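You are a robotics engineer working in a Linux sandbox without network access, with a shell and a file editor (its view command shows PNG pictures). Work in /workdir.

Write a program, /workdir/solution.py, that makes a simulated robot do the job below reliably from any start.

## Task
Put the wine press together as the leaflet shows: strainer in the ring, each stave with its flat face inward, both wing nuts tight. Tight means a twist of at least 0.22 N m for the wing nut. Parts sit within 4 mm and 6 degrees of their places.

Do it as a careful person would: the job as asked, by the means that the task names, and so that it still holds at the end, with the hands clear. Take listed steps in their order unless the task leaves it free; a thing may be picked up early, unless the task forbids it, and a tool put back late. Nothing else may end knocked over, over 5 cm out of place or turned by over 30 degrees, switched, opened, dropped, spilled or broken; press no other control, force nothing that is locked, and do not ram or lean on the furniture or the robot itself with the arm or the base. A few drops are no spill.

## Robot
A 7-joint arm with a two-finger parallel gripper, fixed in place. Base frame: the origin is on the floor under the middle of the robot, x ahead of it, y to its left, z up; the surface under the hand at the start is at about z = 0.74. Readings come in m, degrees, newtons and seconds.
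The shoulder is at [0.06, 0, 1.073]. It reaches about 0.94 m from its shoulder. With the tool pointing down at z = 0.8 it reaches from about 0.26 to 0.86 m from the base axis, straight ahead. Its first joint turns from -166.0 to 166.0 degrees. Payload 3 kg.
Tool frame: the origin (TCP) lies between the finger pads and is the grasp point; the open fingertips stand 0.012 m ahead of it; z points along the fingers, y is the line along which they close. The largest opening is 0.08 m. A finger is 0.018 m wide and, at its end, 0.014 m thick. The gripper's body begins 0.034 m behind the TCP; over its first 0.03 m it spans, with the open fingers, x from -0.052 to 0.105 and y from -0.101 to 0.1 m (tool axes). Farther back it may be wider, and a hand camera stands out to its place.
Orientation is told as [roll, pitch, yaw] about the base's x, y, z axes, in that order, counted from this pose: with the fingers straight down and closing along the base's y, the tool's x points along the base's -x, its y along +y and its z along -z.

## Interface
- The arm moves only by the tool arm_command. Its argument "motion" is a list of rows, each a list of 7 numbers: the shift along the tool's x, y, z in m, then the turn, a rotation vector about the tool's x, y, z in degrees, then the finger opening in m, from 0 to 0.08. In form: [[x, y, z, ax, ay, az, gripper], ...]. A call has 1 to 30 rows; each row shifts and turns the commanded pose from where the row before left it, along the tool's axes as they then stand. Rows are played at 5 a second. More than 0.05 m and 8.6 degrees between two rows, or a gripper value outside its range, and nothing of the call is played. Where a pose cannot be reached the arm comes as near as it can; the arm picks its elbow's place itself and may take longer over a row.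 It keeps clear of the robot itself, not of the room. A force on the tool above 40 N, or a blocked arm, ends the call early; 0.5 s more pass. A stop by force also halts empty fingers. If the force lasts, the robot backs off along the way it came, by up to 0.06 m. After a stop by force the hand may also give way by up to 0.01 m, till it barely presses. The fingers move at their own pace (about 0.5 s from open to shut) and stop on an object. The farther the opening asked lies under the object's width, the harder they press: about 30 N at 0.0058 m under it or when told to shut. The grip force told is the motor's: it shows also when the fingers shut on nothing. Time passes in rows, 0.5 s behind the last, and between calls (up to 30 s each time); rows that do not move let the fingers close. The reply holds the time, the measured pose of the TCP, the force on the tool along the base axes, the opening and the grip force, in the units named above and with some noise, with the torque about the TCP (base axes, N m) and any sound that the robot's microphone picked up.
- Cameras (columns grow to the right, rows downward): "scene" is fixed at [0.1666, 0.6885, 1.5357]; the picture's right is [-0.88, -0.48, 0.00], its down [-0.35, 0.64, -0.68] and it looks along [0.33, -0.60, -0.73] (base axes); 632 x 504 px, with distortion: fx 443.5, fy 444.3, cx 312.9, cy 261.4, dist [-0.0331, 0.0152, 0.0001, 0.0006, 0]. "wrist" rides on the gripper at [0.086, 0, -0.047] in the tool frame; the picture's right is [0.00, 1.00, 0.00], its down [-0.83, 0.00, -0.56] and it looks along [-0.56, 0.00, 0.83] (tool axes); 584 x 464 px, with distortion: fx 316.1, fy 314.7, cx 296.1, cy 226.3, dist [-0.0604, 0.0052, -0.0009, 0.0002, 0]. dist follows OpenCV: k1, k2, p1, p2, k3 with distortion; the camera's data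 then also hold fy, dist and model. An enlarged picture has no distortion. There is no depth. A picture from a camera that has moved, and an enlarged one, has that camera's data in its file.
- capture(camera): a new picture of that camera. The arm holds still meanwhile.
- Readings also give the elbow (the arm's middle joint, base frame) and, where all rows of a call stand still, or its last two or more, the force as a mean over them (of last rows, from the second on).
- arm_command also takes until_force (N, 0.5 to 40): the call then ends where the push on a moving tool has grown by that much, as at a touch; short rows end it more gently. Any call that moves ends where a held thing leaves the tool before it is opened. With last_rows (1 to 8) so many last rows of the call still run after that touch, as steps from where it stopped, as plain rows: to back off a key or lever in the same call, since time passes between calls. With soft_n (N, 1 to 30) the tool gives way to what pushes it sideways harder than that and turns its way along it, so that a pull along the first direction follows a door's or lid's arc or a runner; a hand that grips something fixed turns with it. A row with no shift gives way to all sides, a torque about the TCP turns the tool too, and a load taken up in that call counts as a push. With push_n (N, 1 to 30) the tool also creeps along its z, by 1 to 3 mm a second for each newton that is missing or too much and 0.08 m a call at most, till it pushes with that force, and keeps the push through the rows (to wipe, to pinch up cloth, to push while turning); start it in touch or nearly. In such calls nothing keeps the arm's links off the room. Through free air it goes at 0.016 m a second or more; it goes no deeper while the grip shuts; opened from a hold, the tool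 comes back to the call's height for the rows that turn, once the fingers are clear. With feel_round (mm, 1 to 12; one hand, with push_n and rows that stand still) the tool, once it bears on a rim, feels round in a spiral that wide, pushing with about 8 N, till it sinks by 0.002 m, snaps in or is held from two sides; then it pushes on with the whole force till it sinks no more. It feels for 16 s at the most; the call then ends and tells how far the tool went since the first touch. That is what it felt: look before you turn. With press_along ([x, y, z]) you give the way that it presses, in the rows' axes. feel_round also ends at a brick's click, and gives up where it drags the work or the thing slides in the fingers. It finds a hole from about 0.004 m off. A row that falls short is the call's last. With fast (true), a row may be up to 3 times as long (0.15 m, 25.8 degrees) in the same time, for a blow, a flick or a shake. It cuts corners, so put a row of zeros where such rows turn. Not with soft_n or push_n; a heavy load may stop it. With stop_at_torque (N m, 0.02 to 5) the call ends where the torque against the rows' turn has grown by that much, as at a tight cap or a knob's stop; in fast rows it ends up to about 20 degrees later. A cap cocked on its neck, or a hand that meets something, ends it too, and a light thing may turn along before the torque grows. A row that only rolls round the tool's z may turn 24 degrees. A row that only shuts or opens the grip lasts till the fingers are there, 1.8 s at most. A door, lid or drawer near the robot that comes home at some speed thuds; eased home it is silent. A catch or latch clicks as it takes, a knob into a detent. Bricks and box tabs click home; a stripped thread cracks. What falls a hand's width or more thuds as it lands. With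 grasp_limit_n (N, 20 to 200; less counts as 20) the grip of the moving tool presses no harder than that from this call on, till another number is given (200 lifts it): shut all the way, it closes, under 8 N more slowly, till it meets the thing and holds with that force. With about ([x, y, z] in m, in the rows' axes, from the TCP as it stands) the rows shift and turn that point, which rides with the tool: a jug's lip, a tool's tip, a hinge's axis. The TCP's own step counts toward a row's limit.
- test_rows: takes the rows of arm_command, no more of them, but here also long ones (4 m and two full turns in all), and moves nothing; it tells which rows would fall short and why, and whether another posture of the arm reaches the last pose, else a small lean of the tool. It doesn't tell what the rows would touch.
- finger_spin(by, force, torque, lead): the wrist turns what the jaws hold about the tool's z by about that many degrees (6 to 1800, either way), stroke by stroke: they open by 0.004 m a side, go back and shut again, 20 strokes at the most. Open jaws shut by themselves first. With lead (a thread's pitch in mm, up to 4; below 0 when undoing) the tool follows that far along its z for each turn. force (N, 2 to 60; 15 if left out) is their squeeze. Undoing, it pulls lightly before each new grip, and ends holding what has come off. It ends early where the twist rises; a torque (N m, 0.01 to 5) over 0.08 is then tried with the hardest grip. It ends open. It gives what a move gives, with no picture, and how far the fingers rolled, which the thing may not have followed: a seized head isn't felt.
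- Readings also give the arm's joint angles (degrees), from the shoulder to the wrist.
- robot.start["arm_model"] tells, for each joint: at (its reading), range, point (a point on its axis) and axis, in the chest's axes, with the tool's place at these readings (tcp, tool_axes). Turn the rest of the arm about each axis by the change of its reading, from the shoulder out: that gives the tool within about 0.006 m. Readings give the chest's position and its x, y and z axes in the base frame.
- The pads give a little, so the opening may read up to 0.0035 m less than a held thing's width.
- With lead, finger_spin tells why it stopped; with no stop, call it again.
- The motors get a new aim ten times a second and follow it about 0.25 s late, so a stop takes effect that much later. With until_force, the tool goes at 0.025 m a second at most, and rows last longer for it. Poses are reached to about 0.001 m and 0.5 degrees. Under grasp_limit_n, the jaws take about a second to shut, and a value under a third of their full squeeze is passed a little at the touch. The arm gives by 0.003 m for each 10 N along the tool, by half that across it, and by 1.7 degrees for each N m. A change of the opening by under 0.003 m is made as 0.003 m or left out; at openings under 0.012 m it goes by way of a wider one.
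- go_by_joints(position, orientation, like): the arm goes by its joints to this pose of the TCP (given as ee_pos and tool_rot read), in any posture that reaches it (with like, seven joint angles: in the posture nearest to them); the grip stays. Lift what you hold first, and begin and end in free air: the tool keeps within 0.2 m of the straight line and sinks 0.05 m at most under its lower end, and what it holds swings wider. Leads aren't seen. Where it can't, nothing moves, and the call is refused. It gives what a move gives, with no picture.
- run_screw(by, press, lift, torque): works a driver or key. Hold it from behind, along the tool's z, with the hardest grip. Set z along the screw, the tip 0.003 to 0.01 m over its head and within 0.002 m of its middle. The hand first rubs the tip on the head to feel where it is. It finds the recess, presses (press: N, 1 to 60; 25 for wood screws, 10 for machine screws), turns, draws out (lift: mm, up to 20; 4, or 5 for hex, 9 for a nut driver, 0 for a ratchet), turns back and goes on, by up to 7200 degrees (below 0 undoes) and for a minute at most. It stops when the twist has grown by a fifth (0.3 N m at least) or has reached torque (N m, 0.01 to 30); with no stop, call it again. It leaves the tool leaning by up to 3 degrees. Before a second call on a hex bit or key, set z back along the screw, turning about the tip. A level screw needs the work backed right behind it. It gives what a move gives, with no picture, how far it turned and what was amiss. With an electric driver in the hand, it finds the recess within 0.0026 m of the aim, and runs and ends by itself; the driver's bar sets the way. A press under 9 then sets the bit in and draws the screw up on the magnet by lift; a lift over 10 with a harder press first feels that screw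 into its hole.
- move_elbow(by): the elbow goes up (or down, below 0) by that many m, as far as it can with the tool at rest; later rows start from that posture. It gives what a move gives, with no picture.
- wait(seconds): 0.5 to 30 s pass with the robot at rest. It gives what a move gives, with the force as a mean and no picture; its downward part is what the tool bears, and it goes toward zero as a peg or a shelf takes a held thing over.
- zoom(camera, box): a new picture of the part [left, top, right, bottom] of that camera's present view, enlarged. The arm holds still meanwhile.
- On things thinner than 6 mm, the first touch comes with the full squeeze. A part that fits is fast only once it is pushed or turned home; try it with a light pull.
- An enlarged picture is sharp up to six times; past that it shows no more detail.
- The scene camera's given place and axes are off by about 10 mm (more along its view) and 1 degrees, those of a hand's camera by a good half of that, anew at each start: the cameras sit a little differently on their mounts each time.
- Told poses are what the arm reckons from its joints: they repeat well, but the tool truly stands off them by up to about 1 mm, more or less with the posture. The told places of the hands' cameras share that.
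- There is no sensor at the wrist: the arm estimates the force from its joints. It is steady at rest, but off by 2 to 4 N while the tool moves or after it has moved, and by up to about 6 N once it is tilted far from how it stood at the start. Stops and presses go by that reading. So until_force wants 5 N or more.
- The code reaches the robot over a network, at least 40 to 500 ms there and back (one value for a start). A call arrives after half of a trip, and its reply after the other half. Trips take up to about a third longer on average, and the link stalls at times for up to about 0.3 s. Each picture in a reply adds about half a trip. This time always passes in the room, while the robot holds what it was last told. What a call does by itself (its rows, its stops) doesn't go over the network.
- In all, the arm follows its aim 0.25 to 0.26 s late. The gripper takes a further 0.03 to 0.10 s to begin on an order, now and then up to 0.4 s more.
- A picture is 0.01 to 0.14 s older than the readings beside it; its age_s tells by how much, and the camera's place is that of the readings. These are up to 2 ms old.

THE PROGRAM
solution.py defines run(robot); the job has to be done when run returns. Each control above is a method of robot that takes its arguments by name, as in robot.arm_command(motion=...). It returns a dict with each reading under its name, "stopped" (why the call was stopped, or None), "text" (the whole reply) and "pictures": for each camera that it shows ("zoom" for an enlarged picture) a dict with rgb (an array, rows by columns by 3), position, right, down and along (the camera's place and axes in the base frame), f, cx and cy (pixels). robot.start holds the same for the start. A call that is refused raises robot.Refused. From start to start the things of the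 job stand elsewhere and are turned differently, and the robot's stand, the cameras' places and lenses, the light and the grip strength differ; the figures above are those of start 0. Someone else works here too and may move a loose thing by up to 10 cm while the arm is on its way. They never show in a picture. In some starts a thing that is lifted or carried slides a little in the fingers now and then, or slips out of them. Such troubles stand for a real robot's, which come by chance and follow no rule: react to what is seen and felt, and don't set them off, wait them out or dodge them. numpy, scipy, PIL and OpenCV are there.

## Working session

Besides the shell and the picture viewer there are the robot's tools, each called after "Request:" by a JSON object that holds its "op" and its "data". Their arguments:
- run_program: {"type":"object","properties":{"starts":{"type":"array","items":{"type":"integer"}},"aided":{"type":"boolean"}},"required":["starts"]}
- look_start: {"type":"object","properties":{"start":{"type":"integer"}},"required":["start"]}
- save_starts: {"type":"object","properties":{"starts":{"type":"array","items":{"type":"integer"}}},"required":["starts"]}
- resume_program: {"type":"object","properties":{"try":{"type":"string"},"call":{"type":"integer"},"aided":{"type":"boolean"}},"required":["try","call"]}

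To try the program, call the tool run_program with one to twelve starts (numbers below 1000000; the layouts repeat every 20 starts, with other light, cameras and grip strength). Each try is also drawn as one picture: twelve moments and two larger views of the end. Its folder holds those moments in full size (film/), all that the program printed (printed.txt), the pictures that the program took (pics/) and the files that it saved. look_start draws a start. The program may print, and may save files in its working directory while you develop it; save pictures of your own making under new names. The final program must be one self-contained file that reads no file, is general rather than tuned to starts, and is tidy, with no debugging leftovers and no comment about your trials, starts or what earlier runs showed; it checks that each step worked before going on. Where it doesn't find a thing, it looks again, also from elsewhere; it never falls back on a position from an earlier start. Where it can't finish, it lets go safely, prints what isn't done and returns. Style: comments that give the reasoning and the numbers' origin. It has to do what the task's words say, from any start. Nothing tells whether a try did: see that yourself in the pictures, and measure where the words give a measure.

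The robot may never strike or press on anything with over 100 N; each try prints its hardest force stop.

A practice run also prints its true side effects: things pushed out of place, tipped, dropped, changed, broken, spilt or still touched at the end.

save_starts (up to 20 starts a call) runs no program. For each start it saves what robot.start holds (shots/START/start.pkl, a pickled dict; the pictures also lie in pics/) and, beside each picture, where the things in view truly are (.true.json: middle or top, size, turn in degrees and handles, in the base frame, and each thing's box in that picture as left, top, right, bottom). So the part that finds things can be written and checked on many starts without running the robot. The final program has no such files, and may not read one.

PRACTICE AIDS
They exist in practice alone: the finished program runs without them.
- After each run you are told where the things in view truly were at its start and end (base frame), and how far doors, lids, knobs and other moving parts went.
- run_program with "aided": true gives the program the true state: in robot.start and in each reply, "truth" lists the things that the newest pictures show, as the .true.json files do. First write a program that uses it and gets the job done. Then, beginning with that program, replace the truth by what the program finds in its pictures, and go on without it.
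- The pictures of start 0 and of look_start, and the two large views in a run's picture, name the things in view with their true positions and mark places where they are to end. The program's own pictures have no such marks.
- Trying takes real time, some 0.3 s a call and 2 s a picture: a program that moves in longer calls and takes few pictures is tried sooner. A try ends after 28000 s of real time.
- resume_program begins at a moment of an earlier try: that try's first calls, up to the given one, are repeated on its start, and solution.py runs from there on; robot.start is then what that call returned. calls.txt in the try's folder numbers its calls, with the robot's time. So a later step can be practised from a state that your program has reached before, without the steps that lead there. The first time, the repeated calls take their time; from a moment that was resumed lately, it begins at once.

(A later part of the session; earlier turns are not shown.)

```bash
cd /workdir && cat src/d_bench.py
```

```text
# ------------------------------------------------------------- what is on the table

class Part:
    """A thing and where it is believed to be.  rests are the ways in which it can lie on the
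    table, each with the height of the section that shows best from above."""

    def __init__(self, name, shapes, colour=None, period=0, rests=(), blind=0.0):
        self.name, self.shapes, self.round = name, shapes, shapes in (HOOP, STRAINER, STUD)
        self.points = surface(shapes)
        self.middle = (self.points.min(0) + self.points.max(0)) / 2
        self.size = norm(self.points - self.middle).max()
        self.rests = [(rest, Stencil(place(shapes, rest), height, colour, period, blind)) for rest, height in rests]
        self.pose = None
        self.carrier = None   # the part that it sits in
        self.lost = False     # it fell, and its pose is only where it began to

    def body(self):
        return place(self.shapes, self.pose)

    def cloud(self):
        return apply(self.pose, self.points)

    def centre(self):
        return apply(self.pose, self.middle)

    def root(self):
        return self.carrier.root() if self.carrier else self


def copies(part, count):
    return [copy.copy(part) for _ in range(count)]


def bodies(parts):
    return [item for part in parts for item in part.body()]


STANDING = np.eye(4)
# A nut lies on its hub with the wings in the air, or stands.
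NUT_RESTS = [(shift(-0.012, 0, HUB_RADIUS) @ turn(y=90) @ turn(z=90), HUB_RADIUS), (STANDING, 0.0115)]
STAVE_RESTS = [(shift(z=z) @ turn(x=roll) @ turn(y=90) @ shift(z=-STAVE_LENGTH / 2), z)
               for roll, z in ((0, 0.008), (180, 0.005), (90, 0.0119), (-90, 0.0119))]

# How far a thing may be off when a fit begins: a shift and a turn in level axes.
ROUGH = [0.004, 0.004, 0.0007, 0, 0, 4]   # after a stencil's match
NEAR = [0.0015, 0.0015, 0.0007, 0, 0, 1.5]   # when it has been measured before
SURE = 0.45   # agreement; a true fit gives 0.6 to 1, and a model laid on bare table 0.1 to 0.25


class Bench:
    """Finds and measures the things on the table, and keeps the hand clear of them."""

    def __init__(self, arm):
        self.arm = arm
        self.table = 0.74   # as the task tells it; the calibration measures it
        self.tint = None    # the table's chroma
        self.spots = []     # the points from which all of the table can be seen
        self.pan = Part("pan", PAN, "red", 180, [(STANDING, PAN_FLOOR - 0.001)], blind=RING_OUT)
        self.ring = Part("ring", RING, "steel", 0, [(STANDING, RING_HEIGHT - 0.001)])
        self.strainer = Part("strainer", STRAINER, "steel", 0, [(STANDING, 0.003)])
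        self.rack = Part("rack", RACK, "wood", 180, [(STANDING, RACK_TOP - 0.001)])
        self.hoop = Part("hoop", HOOP, "red", 0, [(STANDING, HOOP_HEIGHT / 2)])
        self.crossbar = Part("crossbar", CROSSBAR, "red", 180, [(STANDING, BAR_TOP - 0.001)], blind=0.02)
        self.nuts = copies(Part("wing nut", NUT, "steel", 360, NUT_RESTS), 2)
        self.staves = copies(Part("stave", STAVE, "wood", 180, STAVE_RESTS), 12)
        self.studs = copies(Part("stud", STUD), 2)
        self.loose = [self.pan, self.rack, self.crossbar, self.hoop, self.ring, self.strainer, *self.nuts]
        self.held, self.grasp = None, None   # the part in the fingers, and its pose in the tool

    def known(self, *but):
        if self.held:
            self.held.pose = self.arm.pose @ self.grasp
        return [part for part in self.loose + self.staves + self.studs if part.pose is not None and part not in but]

    def family(self, part):
        """A part and all that sits in it."""
        return [part] + [member for other in self.known() if other.carrier is part for member in self.family(other)]

    def put(self, part, pose):
        """Believe a part to be elsewhere, with all that sits in it."""
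        for member in self.family(part)[1:]:
            member.pose = pose @ inv(part.pose) @ member.pose
        part.pose = pose

    # -- clearance

    def room(self, points, *but):
        """The least distance from points to the known things, up to 15 mm."""
        least = 0.015
        for part in self.known(self.held, *but):
            if part.lost:
                continue
            near = points[norm(points - part.centre()) < part.size + max(least, 0)]
            if len(near):
                least = min(least, distance(near, part.body()).min())
        return least

    def outline(self, tool):
        """Points all over the hand and its load."""
        points = hand_points(self.arm.opening if self.held is None else round(self.arm.width, 3))
        if self.held:
            points = np.vstack([points, apply(self.grasp, self.held.points)])
        return apply(tool, points)

    def ceiling(self):
        """Above this height nothing is in the way, wherever someone may have pushed it."""
        return 0.015 + max([self.table + STUD_TOP] + [part.cloud()[:, 2].max() for part in self.known(self.held)])

    def travel(self, goal):
        """Up, round the base above everything, and down to a pose."""
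        start = self.arm.aim
        hang = max(pose[2, 3] - self.outline(pose)[:, 2].min() for pose in [start, *arc(start, goal)])
        ends = [raised(pose, max(pose[2, 3], self.ceiling() + hang)) for pose in (start, goal)]
        way = arc(*ends)
        # A row of rest at a corner keeps the lagging arm from cutting it.
        if ends[0][2, 3] > start[2, 3] + 0.002:
            way = line(start, ends[0]) + ends[:1] + way
        if ends[1][2, 3] > goal[2, 3] + 0.002:
            way = way + ends[1:] + line(ends[1], goal)
        self.arm.follow(way)

    def crowding(self, tool, opening, but):
        """A cost for coming near things with the hand; it is infinite under 1.5 mm."""
        points = apply(tool, hand_points(opening))
        room = self.room(points, *but)
        if room < 0.0015 or points[:, 2].min() < self.table + 0.001:
            return np.inf
        # The leaflet and other things stand behind the parts, so out there the hand keeps inward.
        farthest = norm((points - SHOULDER)[:, :2]).max()
        return 10 * (1 - room / 0.015) ** 2 + 60 * max(0, farthest - 0.72)

    def choose(self, options, *but):
        """The cheapest of some (cost, opening, tool poses, ...) that is all in reach and clear."""
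        options, ratings = list(options), {}

        def rate(measure, tool, *more):
            key = (tool.round(4) + 0.0).tobytes(), more
            if key not in ratings:
                ratings[key] = measure(tool, *more)
            return ratings[key]

        # Clearance takes long to work out, so it is added only to the options that lead so far.
        queue = [(cost + sum(rate(strain, pose) for pose in poses)
                  + 0.03 * rate(lambda pose, _: turning(self.arm.aim, pose), poses[0], None), 0, i)
                 for i, (cost, _, poses, *_) in enumerate(options)]
        heapq.heapify(queue)
        asked = 0
        while queue and queue[0][0] < np.inf and asked < 30:
            total, done, i = heapq.heappop(queue)
            _, opening, poses, *_ = options[i]
            if done < len(poses):
                heapq.heappush(queue, (total + rate(self.crowding, poses[-1 - done], opening, but), done + 1, i))
            elif self.arm.reaches([p for pair in zip([self.arm.aim, *poses], poses) for p in arc(*pair)]):
                return options[i]
            else:
                asked += 1
        raise Trouble("no pose of the hand is both in reach and clear")

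    # -- looking

    def look_at(self, point, yaw=None, pitch=34, height=0.0):
        """Bring a point into the middle of the picture, from as low as is safe."""
        options = []
        for tilt in (pitch, pitch - 15, pitch - 30, pitch + 15):
            low = self.ceiling() - self.outline(hand_down([0, 0, 0], 0, tilt))[:, 2].min()
            for turned in range(-180, 180, 30):
                way = turned + (bearing(point - SHOULDER) if yaw is None else yaw)
                cost = 0.5 * abs(tilt - pitch) + (0 if yaw is None else 0.5 * abs(turned))
                options.append((cost, self.arm.opening, [self.arm.view(point, way, tilt, max(low, height))]))
        self.travel(self.choose(options)[2][0])
        self.arm.mind_elbow()
        self.arm.rest()

    def picture_of(self, part, margin=0.008):
        self.known()
        points = part.cloud()[::3]
        return self.arm.picture(np.vstack([points + margin * d for d in (*np.eye(3), *-np.eye(3))]))

    def fitted(self, part, pose, spread, picture, frame=None):
        """(agreement, pose) for a part near some pose."""
        frame = level(apply(pose, part.middle), yaw_of(pose)) if frame is None else frame
        others = bodies(self.known(*self.family(part)))
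        others += moved(bodies(self.family(part)[1:]), pose @ inv(part.pose)) if part.pose is not None else []
        motion, share = fit([picture], place(part.shapes, pose), frame, np.multiply(spread, [1] * 5 + [not part.round]),
                            others)
        return share, motion @ pose

    def measure(self, part, spread, picture=None, frame=None):
        """Fit a part to a picture; it is moved only if the picture bears it out."""
        picture = picture or self.picture_of(part, 0.005 + 2 * max(spread[:3]))
        share, pose = self.fitted(part, part.pose, spread, picture, frame)
        if share > SURE:
            self.put(part, pose)
        return share > SURE

    def guesses(self, part, picture, centre, radius):
        """(score, pose) for what looks like a part in a picture and lies clear of the other parts."""
        found = [(score, spot @ rest) for rest, stencil in part.rests
                 for score, spot in stencil.matches(picture, self.tint, centre, radius) if score > 0.25]
        twins = [other.centre() for other in self.known(part) if other.shapes is part.shapes]
        larger = [other for other in self.known(*self.family(part)) if other.size > part.size and other is not self.held]
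        return sorted([(score, pose) for score, pose in found
                       if all(norm(apply(pose, part.middle) - twin) > 0.012 for twin in twins)
                       and all(norm((apply(pose, part.middle) - other.centre())[:2]) > 0.4 * other.size
                               for other in larger)], key=lambda guess: -guess[0])

    def identify(self, part, pose, spread=ROUGH):
        """Look closely where a part seems to be; True if it is there."""
        self.put(part, pose)
        self.fill_rack()
        self.look_at(part.centre())
        picture = self.picture_of(part, 0.03)
        trials = [(0, pose)]
        for _, guess in self.guesses(part, picture, np.r_[part.centre()[:2], self.table], 0.03):
            if part is self.pan:
                guess = self.with_spout(guess, picture)
            elif part is self.rack:
                guess = min(guess, guess @ turn(z=180), key=lambda T: abs(wrap(yaw_of(T) - yaw_of(pose))))
            # The stencils do not tell the ring's slots, nor which end of a stave is which.
            for yaw in {"ring": (0, 10, 20), "stave": (0, 180)}.get(part.name, (0,)):
                trials.append(self.fitted(part, swung(guess, apply(guess, part.middle), yaw),
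                                          self.play_of(part, guess, spread), picture))
        share, pose = max(trials, key=lambda trial: trial[0])
        self.put(part, pose)
        if share > SURE:
            part.lost = False
        return share > SURE

    @staticmethod
    def play_of(part, pose, spread):
        """A lying nut can rock on its hub and tip onto its wings, and a stave has play in its hole."""
        if part.shapes is NUT:
            return np.add(spread, [0, 0, 0.001, 10, 5, 2] if lean_of(pose) > 45 else [0, 0, 0, 0, 0, 4])
        return np.add(spread, [0, 0, 0, 1, 1, 0]) if part.shapes is STAVE else spread

    def with_spout(self, pose, picture):
        """Of the pan's two ways round, the one that has red paint where the spout belongs."""
        def paint(way):
            patch = apply(way, SPOUT + np.stack(np.meshgrid([-0.004, 0, 0.004], [-0.01, -0.005, 0], [0]), -1)[:, :, 0])
            return material("red", chroma(picture.sample(picture.project(patch))) - self.tint).mean()
        return max(pose, pose @ turn(z=180), key=paint)

    def overview(self, spot):
        """A wide picture from half a metre over a point of the table."""
        self.look_at(spot, height=self.table + 0.42)
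        return self.arm.picture()

    def find(self, part, spread=ROUGH):
        """Measure a part: where it was, else round there, else anywhere on the table."""
        before = part.pose
        if before is not None and not part.lost and self.identify(part, before, spread):
            return
        spots = self.spots
        if before is not None:
            near = np.r_[part.centre()[:2], self.table]
            spots = [near] + sorted(spots, key=lambda spot: norm(spot - near))
        for spot in spots:
            for _, pose in self.guesses(part, self.overview(spot), spot, 0.42)[:3]:
                if part is self.rack and before is not None and abs(wrap(yaw_of(pose) - yaw_of(before))) > 90:
                    pose = pose @ turn(z=180)   # the rack is alike both ways round, but its staves are not
                if norm(at(pose)[:2] - SHOULDER[:2]) < 0.9 and self.identify(part, pose, spread):
                    return
        if before is not None:
            self.put(part, before)
        raise Trouble(f"the {part.name} is nowhere to be seen")

    def review(self):
        """Check the tall things in view before the hand goes down among them.  False if one had been
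        moved, and the arm has gone to look for it."""
        picture = self.arm.picture()
        for part in (self.pan, self.rack, self.crossbar):
            if part in self.known(self.held) and part.carrier is None:
                in_view = picture.inside(picture.project(part.cloud()), 10).mean() > 0.8
                if in_view and self.fitted(part, part.pose, NEAR, picture)[0] < SURE:
                    before = part.pose
                    self.find(part)
                    if norm(part.cloud() - apply(before, part.points)).max() > 0.004:
                        return False
        return True

    # -- first steps

    def survey(self):
        """Look over the table, out to both sides from where the arm starts, and note where the
        parts seem to be."""
        start = polar(self.arm.aim)[0]
        views, waiting = [], [0]
        while waiting:
            turned = waiting.pop()
            spot = np.r_[(SHOULDER + 0.52 * heading(start + turned))[:2], self.table]
            picture = self.overview(spot)
            self.spots.append(spot)
            views.append((picture, spot))
            colours, seen, points = flat_view(picture, spot, 0.5, 0.01)
            if self.tint is None:
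                self.tint = np.median(colours[seen & (norm(points - spot) < 0.2)], 0)
            bare = seen & (norm(colours - self.tint) < 0.08)
            for side in (np.sign(turned),) if turned else (-1, 1):
                ahead = SHOULDER + 0.55 * heading(start + turned + 40 * side)
                if abs(start + turned + 40 * side) < 140 and bare[norm((points - ahead)[..., :2]) < 0.15].mean() > 0.4:
                    waiting.append(turned + 40 * side)
        for part in self.loose:
            found = [guess for picture, spot in views for guess in self.guesses(part, picture, spot, 0.42)[:1]]
            part.pose = max(found, key=lambda guess: guess[0], default=(0, None))[1]
        self.fill_rack()

    def calibrate(self):
        """The camera sits some millimetres off its told place.  The ring has sharp edges, and seen
        from all sides it has to be in one place, which tells that error and the table's height."""
        unknown = [0.004, 0.004, 0.004, 0.7, 0.7, 3]
        self.find(self.ring, unknown)
        pictures, poses = [], []
        for yaw, pitch in ((-80, -5), (0, 45), (20, -10), (95, 0), (180, 0)):
            self.look_at(self.ring.centre(), bearing(self.ring.centre() - SHOULDER) + yaw, pitch)
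            picture = self.picture_of(self.ring, 0.015)
            share, pose = self.fitted(self.ring, self.ring.pose, unknown, picture)
            if share > 0.7:
                pictures.append(picture)
                poses.append(pose)
        if len(pictures) < 4:
            raise Trouble("the ring was not to be seen from enough sides")
        correction, pose, wander = solve_camera(pictures, RING, poses, self.table)
        if wander > 0.001:
            raise Trouble("the ring did not stay where it was")
        self.arm.correction, self.ring.pose, self.table = correction, pose, pose[2, 3]
        self.arm.match_frames(pictures)
        for part in self.loose:
            if part.pose is not None:
                self.put(part, shift(z=self.table - part.cloud()[:, 2].min()) @ part.pose)

    def fill_rack(self):
        for stave, hole in zip(self.staves, RACK_HOLES):
            if self.rack.pose is not None and stave.pose is None:
                stave.pose, stave.carrier = self.rack.pose @ hole, self.rack

    def count_staves(self):
        """Find the rack, and see from the side which way the staves in it face."""
        self.find(self.rack)
        ways = [yaw_of(self.rack.pose) + side for side in (90, -90)]
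        self.look_at(self.rack.centre() + UP * 0.06,
                     min(ways, key=lambda way: abs(wrap(way - bearing(self.rack.centre() - SHOULDER) - 20))), 10)
        picture = self.picture_of(self.rack, 0.06)
        leads = np.array([self.lead_of_other_face(stave, picture) for stave in self.staves])
        for stave, lead in zip(self.staves, leads):
            if lead + leads.mean() > 0:   # where one is hard to make out, its fellows speak for it
                stave.pose = stave.pose @ turn(z=180)

    def lead_of_other_face(self, stave, picture):
        """How much better a stave fits a picture when it is turned about."""
        spread = [0.0007, 0.0007, 0.0005, 0.7, 0.7, 1]
        this, other = (self.fitted(stave, stave.pose @ turn(z=yaw), spread, picture)[0] for yaw in (0, 180))
        return other - this
```

```bash
cd /workdir && cat src/e_handler.py src/f_nuts.py src/g_job.py
```

```text
# ------------------------------------------------------------------- pick and place

class Seat:
    """Where a part is to go.

    poses are in the carrier's axes, or in the base frame if there is none, and any of them will do.
    entry is how far above its seat the part meets the rim that guides it.  drops are the heights at
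    which it may be let go, and twist is how far it has to be turned clockwise before that."""

    def __init__(self, carrier, poses, entry=0.0, drops=(0.0,), twist=0, costs=None):
        self.carrier, self.poses, self.entry, self.drops, self.twist = carrier, poses, entry, drops, twist
        self.costs = costs or [0] * len(poses)

    def placed(self, pose):
        return self.carrier.pose @ pose if self.carrier else pose

    def ways(self, grasp):
        """(cost, tool poses, seat pose, drop) for each way to set in a part that is held so."""
        for (pose, cost), drop in itertools.product(zip(self.poses, self.costs), self.drops):
            goal = self.placed(pose)
            tool = shift(z=drop) @ goal @ inv(grasp)
            if tool[2, 2] > -0.45:
                continue
            turned = [swung(tool, at(goal), -angle) for angle in range(self.twist, 0, -25)]
            yield cost + 500 * drop, [shift(z=0.03) @ tool, tool, *turned[::-1]], pose, drop

    def miss(self, part):
        """The shift from the nearest seat pose to a part, and the angle between the two."""
        errors = [(part.centre() - apply(self.placed(pose), part.middle), as_step(inv(self.placed(pose)) @ part.pose))
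                  for pose in self.poses]
        return min(((gap, norm(d[3:5] if part.round else d[3:])) for gap, d in errors),
                   key=lambda error: norm(error[0]) + 0.001 * error[1])


def turns(pose, period):
    return [pose @ turn(z=yaw) for yaw in range(0, 360, period)]


# A grip is (cost, opening, width of the part, tool pose in the part's axes).

def wall_grips(radius, width, top):
    """On a ring's wall, between two slots.  It takes 10 mm of wall to keep the far side from sagging."""
    return [(abs(pitch), width + 0.014, width,
             turn(z=angle) @ hand_down([radius, 0, top + FINGERTIP - 0.01], yaw, pitch))
            for angle in range(15, 360, 30) for yaw in (90, -90) for pitch in (0, 12)]


def stave_grip(yaw, pitch, depth):
    """The fingertips' lowest corner is depth under the top, and the pads' middle on the stave's axis."""
    hand = hand_down([0, 0, 0], yaw, pitch)
    corner = FINGERTIP * np.cos(np.radians(pitch)) + 0.009 * abs(np.sin(np.radians(pitch)))
    return shift(*-0.006 * hand[:2, 2], STAVE_LENGTH - depth + corner) @ hand


RING_GRIPS = wall_grips((RING_IN + RING_OUT) / 2, RING_OUT - RING_IN, RING_HEIGHT)
HOOP_GRIPS = wall_grips((HOOP_IN + HOOP_OUT) / 2, HOOP_OUT - HOOP_IN, HOOP_HEIGHT)
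STRAINER_GRIPS = [(0, 0.035, 0.018, hand_down([0, 0, KNOB_TOP - 0.005], yaw, pitch))
                  for yaw in range(0, 360, 30) for pitch in (0, -12, 12, 25)]
CROSSBAR_GRIPS = [(0, 0.04, 0.02, hand_down([0, 0, HANDLE_HEIGHT], yaw, pitch)) for yaw in (0, 180) for pitch in (0, -8, 8)]
# Across its thickness, above the step, a stave can be set in between its neighbours.  Across its
# width, the fingers have to stay above them.
STAVE_GRIPS = [(cost + 0.1 * abs(pitch), width + 0.008, width, stave_grip(yaw + half, pitch, depth))
               for cost, width, yaw, depth in ((0, 0.01, 90, 0.013), (12, 0.0238, 0, 0.016), (20, 0.0238, 0, 0.009))
               for half in (0, 180) for pitch in range(-60, 61, 10)]

IN_HAND = [0.0015, 0.0007, 0.002, 1.5, 2.5, 1.5]   # how far a part may shift and turn in the fingers
# Where to try when a part lands on the rim of its seat.  The seats take a part from about 1.3 mm off.
SEARCH = [np.zeros(3)] * 2 + [radius * heading(angle) for radius in (0.0012, 0.0024) for angle in (0, 180, 60, 240, 120, 300)]


class Handler(Bench):
    """Takes parts, carries them, and sets them in by sight and by feel."""

    def __init__(self, arm):
        super().__init__(arm)
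        self.hold_width = 0.0
        self.vacated = []   # spots of the table that parts were taken from

    def is_vacant(self, spot, radius):
        disc = spot + UP * 0.015 + np.vstack([r * heading(np.arange(0, 360, 15)) for r in steps(0, radius, 0.01)])
        return self.room(disc) > 0.012

    def descend(self, tool, force=6.0):
        """Go straight to a pose, briskly while there is room and then by feel; True at a touch."""
        def roomy(pose):
            points = self.outline(pose)
            return points[:, 2].min() > self.table + 0.012 and self.room(points) > 0.008

        free = list(itertools.takewhile(roomy, line(self.arm.aim, tool, 0.007)))[:-1]
        if len(free) > 2:
            self.arm.go(free[-1], pace=0.03)
        return self.arm.feel(tool, force)

    def backed(self, tool):
        """The pose from which the hand comes along its fingers to another: with all of it above the ceiling."""
        low = apply(tool, hand_points(0.08))[:, 2].min()
        if tool[2, 2] > -0.9:   # a hand that leans far would sweep over the neighbours
            tool, low = tool @ shift(z=-0.1), low - 0.1 * tool[2, 2]
            return shift(z=max(0, self.ceiling() - low)) @ tool
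        return tool @ shift(z=min(-0.05, (self.ceiling() - low) / tool[2, 2]))

    def sight(self, part):
        """Measure a part from where the hand is; False if it is not there."""
        before = part.pose
        spread = NEAR if part.carrier else np.multiply(NEAR, [2, 2, 1, 1, 1, 2])
        if not self.measure(part, self.play_of(part, before, spread)):
            return False
        if part.carrier is self.pan:   # what has moved this part has moved the whole press
            motion = part.pose @ inv(before)
            self.put(part, before)
            self.put(self.pan, motion @ self.pan.pose)
        return True

    def take(self, part, grips, seat):
        """Pick a part up, in a grip with which it can be set into a seat."""
        if part.pose is None or part.lost:
            self.find(part)
        for _ in range(4):
            options = []
            for grip in grips:
                tool = part.pose @ grip[3]
                if tool[2, 2] < -0.45:
                    poses = [tool @ shift(z=-0.06), tool]
                    options += [(grip[0] + cost, grip[1], poses + more, grip) for cost, more, *_ in seat.ways(inv(grip[3]))]
            _, self.arm.opening, (_, tool, *_), (_, _, width, hold) = self.choose(options, part)
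            self.travel(raised(self.backed(tool), self.backed(tool)[2, 3]))
            self.arm.rest()
            here, before = self.arm.aim, part.pose
            if not self.review():
                continue
            if self.arm.aim is not here:
                self.travel(here)
                self.arm.rest()
            if not self.sight(part):
                self.find(part.root())
            elif norm(part.cloud() - apply(before, part.points)).max() < 0.006:
                break
        else:
            raise Trouble(f"the {part.name} is not where it seems to be")
        tool = part.pose @ hold
        self.descend(tool @ shift(z=-0.03))
        if self.descend(tool) and norm(at(self.arm.pose) - at(tool)) > 0.002:
            raise Trouble(f"the hand met something on its way to the {part.name}")
        self.arm.grip(0.0)
        # The pads give, so that the opening may read up to 3.5 mm under the width.
        if not width - 0.0035 < self.arm.width < width + 0.0035:
            self.arm.grip(width + 0.008)
            raise Trouble(f"the fingers did not close on the {part.name}")
        self.held, self.grasp, self.hold_width = part, inv(self.arm.pose) @ part.pose, self.arm.width
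        # The fingers centre the part between them.
        self.grasp = shift(y=-apply(self.grasp, at(hold))[1]) @ self.grasp
        part.carrier = None
        if part.size > 0.04 and part.shapes is not STAVE:
            self.vacated.append(np.r_[part.centre()[:2], self.table])
        self.arm.go(raised(self.arm.aim, self.arm.aim[2, 3] + 0.024), pace=0.012)

    def check_hold(self):
        """See how the part hangs in the fingers now."""
        part = self.held
        if self.arm.width < 0.002:
            raise Trouble(f"the {part.name} has slipped out of the fingers")
        picture = self.picture_of(part, 0.012)
        share, pose = self.fitted(part, part.pose, IN_HAND, picture, self.arm.pose)
        if share < 0.65:
            share, pose = max((share, pose), self.fitted(part, part.pose, 3 * np.array(IN_HAND), picture, self.arm.pose),
                              key=lambda trial: trial[0])
        if share > SURE:
            self.grasp = inv(self.arm.pose) @ pose

    def bring(self, seat):
        """Carry the held part over its seat and measure both; returns the seat pose and the drop."""
        for _ in range(4):
            _, _, (tool, *_), pose, drop = self.choose((cost, round(self.hold_width + 0.006, 3), *more)
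                                                       for cost, *more in seat.ways(self.grasp))
            above = raised(tool, tool[2, 3] + max(0, self.ceiling() - self.outline(tool)[:, 2].min()))
            self.travel(above)
            self.arm.rest()
            self.check_hold()
            here = self.arm.aim
            if not self.review():
                continue
            if self.arm.aim is not here:
                self.travel(here)
                self.arm.rest()
            if seat.carrier is None or self.sight(seat.carrier):
                return pose, drop
            self.find(seat.carrier.root())
        raise Trouble(f"the {seat.carrier.name} is not where it seems to be")

    def set_in(self, seat, bite=0.003, holds=lambda: True):
        """Lower the held part till it is in its seat by bite at least and holds there, trying round
        about if need be."""
        pose, drop = self.bring(seat)
        part = self.held
        for offset in SEARCH:
            goal = seat.placed(pose)
            if part.round:
                goal = goal @ turn(z=yaw_of(inv(goal) @ self.arm.pose @ self.grasp))
            tool = shift(*offset) @ goal @ inv(self.grasp)
            self.arm.go(raised(tool, self.arm.aim[2, 3]))
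            self.descend(shift(z=drop or -0.002) @ tool)
            height = self.arm.pose[2, 3] - tool[2, 3]
            if height < (seat.entry - bite if seat.carrier else 0.004) and holds():
                return
            self.arm.go(shift(z=0.005) @ self.arm.aim)
            self.arm.rest()
            self.check_hold()
            if seat.carrier is None or not self.sight(seat.carrier) or height > seat.entry + 0.1:
                break
        raise Trouble(f"the {part.name} does not go in")

    def let_go(self, clear=0.007):
        """Open the fingers just clear of the part and back away from it."""
        part = self.held
        self.known()
        self.held = None
        self.arm.grip(round(self.hold_width + clear, 3))
        self.arm.go(raised(self.arm.aim, self.arm.aim[2, 3] + 0.03), pace=0.015)
        return part

    def recover(self):
        """After a trouble: note what has fallen, and get clear of whatever was touched."""
        self.arm.rest()
        if self.held and self.arm.width < 0.002:
            part, self.held = self.held, None
            part.pose, part.lost = level([*at(self.arm.pose)[:2], self.table]) @ part.rests[0][0], True
        self.arm.play(line(self.arm.aim, raised(self.arm.aim, self.arm.aim[2, 3] + 0.03), 0.01))

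    def press(self, point, depth, force):
        """Push down on a point with the shut fingertips, by depth at most."""
        tips = [hand_down(point, yaw, pitch) @ shift(z=-FINGERTIP) for yaw in range(0, 360, 15) for pitch in (0, 10, -10)]
        _, self.arm.opening, (above, _) = self.choose((0, 0.0, [shift(z=0.02) @ tip, shift(z=0.003) @ tip]) for tip in tips)
        self.travel(above)
        self.arm.feel(shift(z=-0.02 - depth) @ above, force)
        self.arm.go(above)


# ------------------------------------------------------------------------ wing nuts

THREAD_PITCH = 0.00125   # an 8 mm thread
TWIST = 0.45             # N m: twice what is asked, since the torque is only estimated

# Across the wings' tips, from any side.  The pads' ends pass the tips' middle by 5 mm, or by less
# where the table is in the way.
NUT_GRIPS = [(cost, 0.058, 2 * WING_REACH, hand_down([0, 0, WING_MIDDLE], yaw, pitch) @ shift(z=-back))
             for cost, back in ((0, 0.0065), (6, 0.009), (15, 0.011)) for yaw in (90, -90)
             for pitch in range(-120, 121, 10)]


def crank_pose(hub, angle, yaw, side, wrist):
    """The pose in which one finger of the open hand bears on the wing that points along angle.

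    hub is the point of the stud's axis at the fingertip's height.  The hand keeps its yaw, and the
    wrist stays where it is, a level offset from the axis, so that only the finger circles."""
    half = np.array([0.00875, 0.00675, 0])   # of the fingertip's section
    along, ahead = heading(angle - yaw), heading(angle - yaw - 90)
    # The fingertip's leading corner pushes 17 mm from the axis.  It changes over to the next
    # corner a little before the wing is parallel to the side between them.
    corner = half * np.tanh(3 * heading(angle - yaw - 100))
    middle = (0.017 - corner @ along) * along - (WING_HALF + half @ np.abs(ahead)) * ahead
    tip = hub + apply(turn(z=yaw), middle)
    back = hub + wrist + UP * (WRIST + FINGERTIP) - tip
    lean = np.degrees(np.cross(UP, back / norm(back)))
    return shift(*tip) @ turn(*lean) @ hand_down([0, 0, 0], yaw) @ shift(0, -side * (0.04 + half[1]), -FINGERTIP)


class NutFitter(Handler):
    """The crossbar's handle leaves the hand a third of a turn at most.  So a nut is started on its
    stud in the fingers, run down with one fingertip, and tightened in the fingers again."""

    def sight(self, part):
        if part in self.studs:   # alone it has too few edges to be told from its own thread
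            return super().sight(self.crossbar) and self.measure(part, [0.001, 0.001, 0, 0, 0, 0])
        return super().sight(part)

    def stand_up(self, nut):
        """Set a lying nut down so nearly upright that it falls on its base: from 30 degrees it does.
        Where the arm cannot do that, lay it down elsewhere for another go."""
        own = np.r_[nut.centre()[:2], self.table]
        poses, costs = [], []
        for spot in [own] + [spot for spot in self.vacated if self.is_vacant(spot, 0.05)]:
            for yaw, lean in itertools.product(range(0, 360, 30), (15, -15, 28, -28, 90, -90)):
                pose = turn(z=yaw) @ turn(x=lean)
                poses.append(shift(*spot - apply(pose, nut.middle) * [1, 1, 0] - UP * apply(pose, nut.points)[:, 2].min())
                             @ pose)
                costs.append((100 if abs(lean) == 90 else 0.3 * abs(lean)) + 5 * (spot is not own)
                             + 100 * (abs(lean) == 90 and spot is own))
        seat = Seat(None, poses, costs=costs)
        if self.held is not nut:
            self.take(nut, NUT_GRIPS, seat)
        self.set_in(seat)
        self.let_go(0.012)
        self.find(nut)

    def start_nut(self, nut, stud):
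        seat = Seat(stud, turns(shift(z=-0.003), 15), 0.003, twist=50)
        for _ in range(4):
            if self.held is nut and any(seat.ways(self.grasp)) or self.held is None and lean_of(nut.pose) < 20:
                break
            self.stand_up(nut)
        if self.held is not nut:
            self.take(nut, NUT_GRIPS, seat)
        self.set_in(seat, 0.0005, lambda: self.thread_takes(seat.twist))
        self.let_go(0.012)
        self.see_nut(nut, stud, yaw_of(nut.pose))
        nut.carrier = stud

    def thread_takes(self, twist):
        """Turn the held nut with a light push; True if it then withstands a light pull."""
        pushed, axis = shift(z=-0.0008) @ self.arm.aim, at(self.arm.pose @ self.grasp)
        turned = [swung(pushed, axis, -angle) for angle in np.linspace(0, twist, 11)[1:]]
        if not self.arm.play(turned):
            raise Trouble("the wing nut would not turn")
        self.arm.rest()
        height = self.arm.pose[2, 3]
        self.arm.play(line(self.arm.aim, shift(z=0.005) @ self.arm.aim, 0.001), until_force=5)
        self.arm.rest()
        if self.arm.pose[2, 3] - height > 0.0025:
            self.arm.go(raised(self.arm.aim, height + 0.008))
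            self.arm.go(raised(pushed, height + 0.008))
            return False
        self.arm.go(raised(self.arm.aim, height))
        return True

    def see_nut(self, nut, stud, yaw):
        """Measure a nut on its stud, with the wings near yaw; returns the gap under it."""
        self.arm.opening = 0.08
        self.look_at(at(stud.pose), None, 15)
        if not self.sight(self.crossbar):
            self.find(self.pan)
        nut.pose = level([*at(stud.pose)[:2], nut.pose[2, 3]], yaw)
        picture = self.picture_of(nut, 0.015)
        share, pose = max((self.fitted(nut, nut.pose @ turn(z=more), [0.001, 0.001, 0.0015, 0, 0, 12], picture)
                           for more in (0, -30, 30, 60, -60, 90)), key=lambda trial: trial[0])
        if share < SURE:
            nut.carrier, nut.lost = None, True
            raise Trouble("the wing nut is not on its stud")
        nut.pose = pose
        return pose[2, 3] - self.crossbar.pose[2, 3] - BAR_TOP

    def crank(self, nut, angle):
        """Push a wing round by an angle; False if it met resistance before that."""
        def pose(turned, setting):
            hub = at(nut.pose) + UP * (0.0155 - THREAD_PITCH * max(turned, 0) / 360)
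            return crank_pose(hub, yaw_of(nut.pose) - turned, *setting)

        outward = bearing(nut.centre() - self.pan.centre())
        # The last turn is the lowest, where the handle is most in the way.
        options = [(100 * norm(wrist), 0.08, [pose(angle - back, setting) for back in range(360, 0, -45)], setting)
                   for yaw in range(0, 360, 15) for side in (1, -1)
                   for wrist in [apply(turn(z=outward), [out, across, 0]) for out in (0.03, 0.06, 0, -0.04, -0.08)
                                 for across in (0, 0.06, -0.06, 0.12, -0.12)]
                   for setting in [(outward + yaw, side, wrist)]]
        _, self.arm.opening, _, setting = self.choose(options, nut, nut.carrier, self.pan)
        first = pose(-35, setting)   # well behind the wing
        self.travel(shift(z=0.025) @ first)
        if self.arm.feel(first):
            raise Trouble("the finger did not get in behind the wing")
        turned = np.arange(-20, angle + 20, 20)
        poses = [pose(t, setting) for t in turned]
        done = self.arm.play(poses, until_force=9)
        self.arm.go(raised(self.arm.aim, self.arm.aim[2, 3] + 0.02))
        reached = turned[np.argmin([norm((at(p) - at(self.arm.pose))[:2]) for p in poses])]
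        return done, yaw_of(nut.pose) - reached

    def twist(self, nut):
        """Grip the nut and turn it till it resists with TWIST; True if it did."""
        stroke = 24
        # The wings' tips, or the hub with the fingers' edges just behind the wings, or square to them.
        holds = [(0, 0.058, 0, WING_MIDDLE, 0.0065), (3, 0.028, 64, 0.01, 0.005), (20, 0.028, 90, 0.01, 0.005)]
        options = []
        for (cost, opening, behind, height, back), half, pitch in itertools.product(holds, (90, -90), range(-45, 46, 5)):
            tool = nut.pose @ hand_down([0, 0, height], behind + half, pitch) @ shift(z=-back - 0.008 * abs(pitch) / 90)
            options.append((cost, opening, [shift(z=0.025) @ tool, tool, swung(tool, at(nut.pose), -stroke)]))
        _, self.arm.opening, (above, tool, _) = self.choose(options, nut, nut.carrier)
        opening = self.arm.opening
        self.travel(above)
        if self.arm.feel(tool):
            raise Trouble("the fingers did not get round the wing nut")
        self.arm.grip(0.0)
        tool, slack = self.arm.aim, self.arm.reply["ft_torque"][2]
        for angle in range(2, stroke + 1, 2):
            self.arm.play([swung(tool, at(nut.pose), -angle)] * 3)
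            torque = self.arm.reply["ft_torque"][2] - slack
            say(self.arm, 'twist', angle, round(torque, 2), as_step(inv(tool) @ self.arm.pose)[3:].round(1), self.arm.reply.get('sound', ''))
            if abs(torque) > TWIST:
                break
        self.arm.grip(opening)
        say(self.arm, 'opened')
        self.arm.go(raised(self.arm.aim, self.arm.aim[2, 3] + 0.025))
        return abs(torque) > TWIST, yaw_of(nut.pose) - angle

    def fit_nut(self, stud):
        nut = next((nut for nut in self.nuts if nut.carrier is stud), None)
        if nut is None:
            spare = [nut for nut in self.nuts if nut.carrier is None]
            nut = self.held or spare[0]
            if self.held is None:
                self.find(nut)
            self.start_nut(nut, stud)
        yaw, free = yaw_of(nut.pose), True
        for _ in range(14):
            gap = self.see_nut(nut, stud, yaw)
            log('gap', gap)
            if free or gap > 0.001:
                free, yaw = self.crank(nut, 360 * np.clip(gap / THREAD_PITCH - 1, 1.5, 4))
            else:
                tight, yaw = self.twist(nut)
                if tight:
                    self.see_nut(nut, stud, yaw)
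                    return
        raise Trouble("the wing nut does not get tight")


# -------------------------------------------------------------------------- the job

# The task allows 4 mm and 6 degrees; a margin is kept for the error of measuring.
GAP_ALLOWED, ANGLE_ALLOWED = 0.003, 4.5


class Job(NutFitter):

    def __init__(self, arm):
        super().__init__(arm)
        ring, pan = self.ring, self.pan
        self.seats = {
            ring: Seat(pan, turns(shift(z=PAN_FLOOR), 30), PAN_RIM - PAN_FLOOR, (0.0, 0.005)),
            self.strainer: Seat(ring, turns(STANDING, 30), RING_HEIGHT),
            self.hoop: Seat(ring, turns(shift(z=SLOT_FLOOR + HOOP_STEP), 30), STAVE_LENGTH - HOOP_STEP, (0.009,)),
            self.crossbar: Seat(pan, turns(shift(z=POST_SHOULDER - BAR_BOTTOM), 180), STUD_TOP - POST_SHOULDER)}
        self.slots = [Seat(ring, [slot], RING_HEIGHT - SLOT_FLOOR, (0.0, 0.004, 0.008, 0.0115)) for slot in SLOTS]

    def get_bearings(self):
        if not self.spots:
            self.survey()
        self.calibrate()
        self.find(self.pan)
        for stud, x in zip(self.studs, (POST_X, -POST_X)):
            stud.pose, stud.carrier = self.pan.pose @ shift(x, 0, STUD_TOP), self.pan
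        self.count_staves()

    def inspect(self, part, seat):
        """Measure a part that was let go in its seat; returns its shift and angle from there."""
        seated = min(map(seat.placed, seat.poses), key=lambda pose: norm(as_step(inv(pose) @ part.pose)[3:]))
        self.arm.go(raised(self.arm.aim, self.arm.aim[2, 3] + 0.02))
        self.arm.rest()
        picture = self.picture_of(part, 0.012)
        share, pose = max((self.fitted(part, pose, [0.001, 0.001, 0.002, 1.5, 1.5, 1.5], picture)
                           for pose in (seated, shift(z=0.006) @ seated)), key=lambda trial: trial[0])
        if share < SURE:
            part.lost = True
            raise Trouble(f"the {part.name} is not to be seen in its place")
        part.pose = pose
        return seat.miss(part)

    def mount(self, part, grips, seat):
        if self.held is not part:
            self.take(part, grips, seat)
        self.set_in(seat)
        self.let_go()
        for _ in range(5):
            gap, angle = self.inspect(part, seat)
            if norm(gap) < GAP_ALLOWED and angle < ANGLE_ALLOWED:
                part.carrier = seat.carrier
                return
            if not 0.001 < gap[2] < seat.entry:
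                break
            # It hangs on its way down, and is pressed where it stands highest.
            points = part.cloud()
            top = apply(part.pose, [0, 0, STAVE_LENGTH]) if part.shapes is STAVE else points[points[:, 2].argmax()]
            self.press(top, gap[2] + 0.004, 10)
        raise Trouble(f"the {part.name} does not sit in its place")

    def mount_stave(self, seat):
        spare = [stave for stave in self.staves if stave.carrier is not self.ring]
        stave = self.held or max(spare, key=lambda stave: (stave.carrier is None, norm(stave.centre() - SHOULDER)))
        self.mount(stave, STAVE_GRIPS, seat)

    def steps(self):
        def mounting(part, grips):
            return part.name, functools.partial(self.mount, part, grips, self.seats[part])

        return [("finding the parts", self.get_bearings),
                mounting(self.ring, RING_GRIPS), mounting(self.strainer, STRAINER_GRIPS),
                *[(f"stave {i + 1}", functools.partial(self.mount_stave, slot)) for i, slot in enumerate(self.slots)],
                mounting(self.hoop, HOOP_GRIPS), mounting(self.crossbar, CROSSBAR_GRIPS),
                *[(f"wing nut {i + 1}", functools.partial(self.fit_nut, stud)) for i, stud in enumerate(self.studs)]]

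    def persist(self, name, action):
        """Do a step, and again from what is then seen if it goes wrong; False if it never works."""
        for _ in range(4):
            try:
                action()
                return True
            except (Trouble, self.arm.robot.Refused) as trouble:
                print(f"{name}: {trouble}")
                self.recover()
        return False
```

```bash
cd /workdir && cat dev/dbg.py dev/e5.py dev/lib.py dev/layouts.py mont.py; nproc; free -g
```

```text
# ---- development only
import pickle, time, traceback
np.set_printoptions(precision=4,suppress=True,linewidth=200)
SHOTS=[]; LOG=open('log.txt','w'); CUR={}
def log(*t):
    a=CUR.get('arm'); print(f"{a.reply['time']:6.1f}" if a else '',*t,file=LOG,flush=True)
def rgb(pic): return np.clip(np.exp(pic.log)-16,0,255).astype(np.uint8)[:,:,::-1].copy()
def draw(pic,body,others=(),im=None,col=None):
    im=rgb(pic) if im is None else im
    if not body: return im
    e=Edges(pic,body,others)
    if len(e.points)==0: return im
    limit=max(1.0,0.00035/pic.pixel_size(e.points[0]));o,f=e.nearest(2.5*limit)
    for u,ok in zip(e.pixels,f&(abs(o)<limit)): cv2.circle(im,tuple((u*16).astype(int)),18,col or ((0,255,0) if ok else (255,0,255)),-1,cv2.LINE_AA,4)
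    return im
def snap(name,pic,body=(),others=()):
    n=f'{len(SHOTS):03d}_{name.replace(" ","")}'; cv2.imwrite(n+'.jpg',draw(pic,body,others),[1,85]);SHOTS.append(name); return n
def state(a):
    l=a.reply; return f"p {at(a.pose)} pol {polar(a.pose)[3:].round(0)} F {l['contact_force']} T {l['ft_torque']} w {l['gripper_width']} {(l['stopped'] or '')[:50]}"
def say(a,*t): log(*t,'|',state(a))
def P(T): return f'[{at(T).round(4)} yaw {yaw_of(T):.1f} lean {lean_of(T):.1f}]'
def D(A,B):
    d=as_step(inv(A)@B); return f'{((at(B)-at(A))*1e3).round(1)}{d[3:].round(1)}'
def wrapm(cls,name,after):
    f=getattr(cls,name)
    def g(self,*a,**k):
        t=time.time()
        try: r=f(self,*a,**k)
        except Trouble as e: log('!!',name,e); raise
        after(self,r,time.time()-t,*a,**k); return r
    setattr(cls,name,g)
_init=Arm.__init__
def _i(self,robot): _init(self,robot); CUR['arm']=self
Arm.__init__=_i
_pic=Arm.picture
def _p(self,points=None):
    p=_pic(self,points); CUR['n']=CUR.get('n',0)+1; p.n=CUR['n']; return p
Arm.picture=_p
FITS=[]
def _fit(self,r,dt,part,pose,spread,picture,frame=None):
    others=bodies(self.known(*self.family(part)))+(moved(bodies(self.family(part)[1:]),r[1]@inv(part.pose)) if part.pose is not None else [])
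    n=snap(part.name,picture,place(part.shapes,r[1]),others) if not CUR.get('quiet') or r[0]<.6 else ''
    FITS.append((picture.n,part.name,r[1],r[0],self.arm.correction,self.arm.pose,self.arm.width,part is self.held,[(o.name,o.pose) for o in self.known(part)]))
    log('  fit',n,'pic',picture.n,'HELD' if part is self.held else '',round(r[0],2),D(pose,r[1]),P(r[1]))
wrapm(Bench,'fitted',_fit)
wrapm(Bench,'choose',lambda s,r,dt,*a,**k: log('  choose',f'{dt:.1f}s cost {r[0]:.0f} open {r[1]:.3f}',[polar(p)[[1,3,4,5]].round(2).tolist() for p in r[2][1::2] or r[2]]))
wrapm(Arm,'feel',lambda s,r,dt,pose,*a,**k: say(s,'  feel',r,'left',((at(pose)-at(s.pose))*1e3).round(1)))
wrapm(Arm,'grip',lambda s,r,dt,o: say(s,'  grip',o))
for _n in ('crank','twist','stand_up','thread_takes','recover','find','take','bring','set_in','let_go','calibrate','survey','count_staves','press','inspect','review'):
    for _c in (Bench,Handler,NutFitter,Job):
        if _n in _c.__dict__: wrapm(_c,_n,lambda s,r,dt,*a,_n=_n,**k: log(_n,getattr(a[0],'name','') if a else '',f'{dt:.0f}s',r if _n in('inspect','review','crank','twist','thread_takes') else ''))
def dump(): pickle.dump(FITS,open('fits.pkl','wb'))
_play=Arm.play
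def _pl(self,poses,**k):
    r=_play(self,poses,**k)
    if not r and not (k.get('until_force')==6): say(self,'  STOP',len(poses),k)
    if 'heard' in self.reply['text'] or 'sound' in self.reply['text']: log('  SOUND',[l for l in self.reply['text'].split('\n') if 'heard' in l or 'sound' in l])
    return r
Arm.play=_pl
SKIP=()
def run(robot):
    j=Job(Arm(robot)); t=time.time()
    try:
        for name,action in j.steps():
            if any(name.startswith(k) for k in SKIP): continue
            log('=====',name)
            if not j.persist(name,action):
                print('FAILED',name)
                if j.held or name.startswith('find'): break
    except Exception: print(traceback.format_exc()[-700:])
    dump(); print('real',round(time.time()-t))
import glob,pickle,json,sys,os
sys.path.insert(0,'/workdir')
from mont import mont
for f in sorted(glob.glob('/workdir/src/[a-y]_*.py')): exec(compile(open(f).read(),f,'exec'))
np.set_printoptions(precision=4,suppress=True,linewidth=200)
def rgb(pic): return np.clip(np.exp(pic.log)-16,0,255).astype(np.uint8)[:,:,::-1].copy()
def draw(pic,body,others=(),im=None,col=None):
    im=rgb(pic) if im is None else im; e=Edges(pic,body,others)
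    if len(e.points)==0: return im
    limit=max(1.0,0.00035/pic.pixel_size(e.points[0]));o,f=e.nearest(2.5*limit)
    for u,ok in zip(e.pixels,f&(abs(o)<limit)): cv2.circle(im,tuple((u*16).astype(int)),18,col or ((0,255,0) if ok else (255,0,255)),-1,cv2.LINE_AA,4)
    return im
def loadpic(path,corr=None):
    d=json.load(open(path[:-4]+'.json'));d['rgb']=cv2.imread(path)[:,:,::-1]; return Picture(d,corr)
SH={'pan':PAN,'ring':RING,'strainer':STRAINER,'rack':RACK,'hoop':HOOP,'crossbar':CROSSBAR,'wing nut':NUT,'stave':STAVE}
class Run:
    def __init__(s,name):
        s.dir=glob.glob(f'/workdir/runs/{name}*')[0]; s.fits=pickle.load(open(s.dir+'/fits.pkl','rb'))
        s.files=[f for f in sorted(glob.glob(s.dir+'/pics/*.png'),key=lambda f:int(f.split('/')[-1].split('_')[0])) if '/000_' not in f and 'scene' not in f]
    def get(s,n,name=None):
        f=[f for f in s.fits if f[0]==n and name in(None,f[1])][-1]
        pic=loadpic(s.files[n-1],f[4]); pic.screen=place(hand_shapes(f[6])[:4],f[5]); pic.tool=f[5]
        return pic,f[2],[i for nm,T in f[8] for i in place(SH[nm],T)]
from lib import *
def truth(i):
    T={}
    for c in('scene','wrist'):
        for t in json.load(open(f'/workdir/shots/{i}/pics/000_{c}.true.json'))['things']:
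            L=T.setdefault(t['name'],[])
            if not any(norm(np.array(t['centre'])-o['centre'])<.005 for o in L): L.append(t)
    return T
def panpose(i):
    t=truth(i)['press pan'][0]; return level([*t['centre'][:2],.74],t['yaw'])@shift(y=.0125)
if __name__=='__main__':
  for i in range(20):
    pan=panpose(i);o=[]
    for s in(1,-1):
        p=apply(pan,[s*.104,0,0])-[.06,0,0];o.append((norm(p[:2]).round(3),round(wrap(yaw_of(pan)+90*(1-s)-bearing(p)))))
    T=truth(i);R=lambda n:[round(float(max(norm(np.array(t['centre'][:2])-[.06,0]) for t in T[n])),2)] if n in T else None
    print(i,at(pan)[:2].round(3),sorted(o,reverse=True),'stave',R('oak stave'),'str',R('round strainer'),'hoop',R('basket hoop'),'bar',R('press crossbar'),'ring',R('stave ring'))
import sys,cv2,numpy as np
def mont(files,out,cols=2,size=None,label=False):
    ims=[cv2.imread(f) if isinstance(f,str) else f for f in files]
    if size is None: size=(ims[0].shape[1],ims[0].shape[0])
    ims=[cv2.resize(i,size,interpolation=cv2.INTER_AREA if i.shape[1]>size[0] else cv2.INTER_CUBIC) for i in ims]
    if label:
        for i,f in zip(ims,files):
            if isinstance(f,str): cv2.putText(i,f.split('/')[-1][:-4],(3,14),0,.5,(0,255,255),1)
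    while len(ims)%cols: ims.append(ims[0]*0)
    cv2.imwrite(out,np.vstack([np.hstack(ims[i:i+cols]) for i in range(0,len(ims),cols)]),[1,92])
if __name__=='__main__':
    out=sys.argv[1]; cols=int(sys.argv[2]); w=int(sys.argv[3]); fs=sys.argv[4:]
    h,w0=cv2.imread(fs[0]).shape[:2]
    mont(fs,out,cols,(w,int(h*w/w0)) if w else None,True)
2
               total        used        free      shared  buff/cache   available
Mem:               3           0           3           0           0           3
Swap:              0           0           0
```

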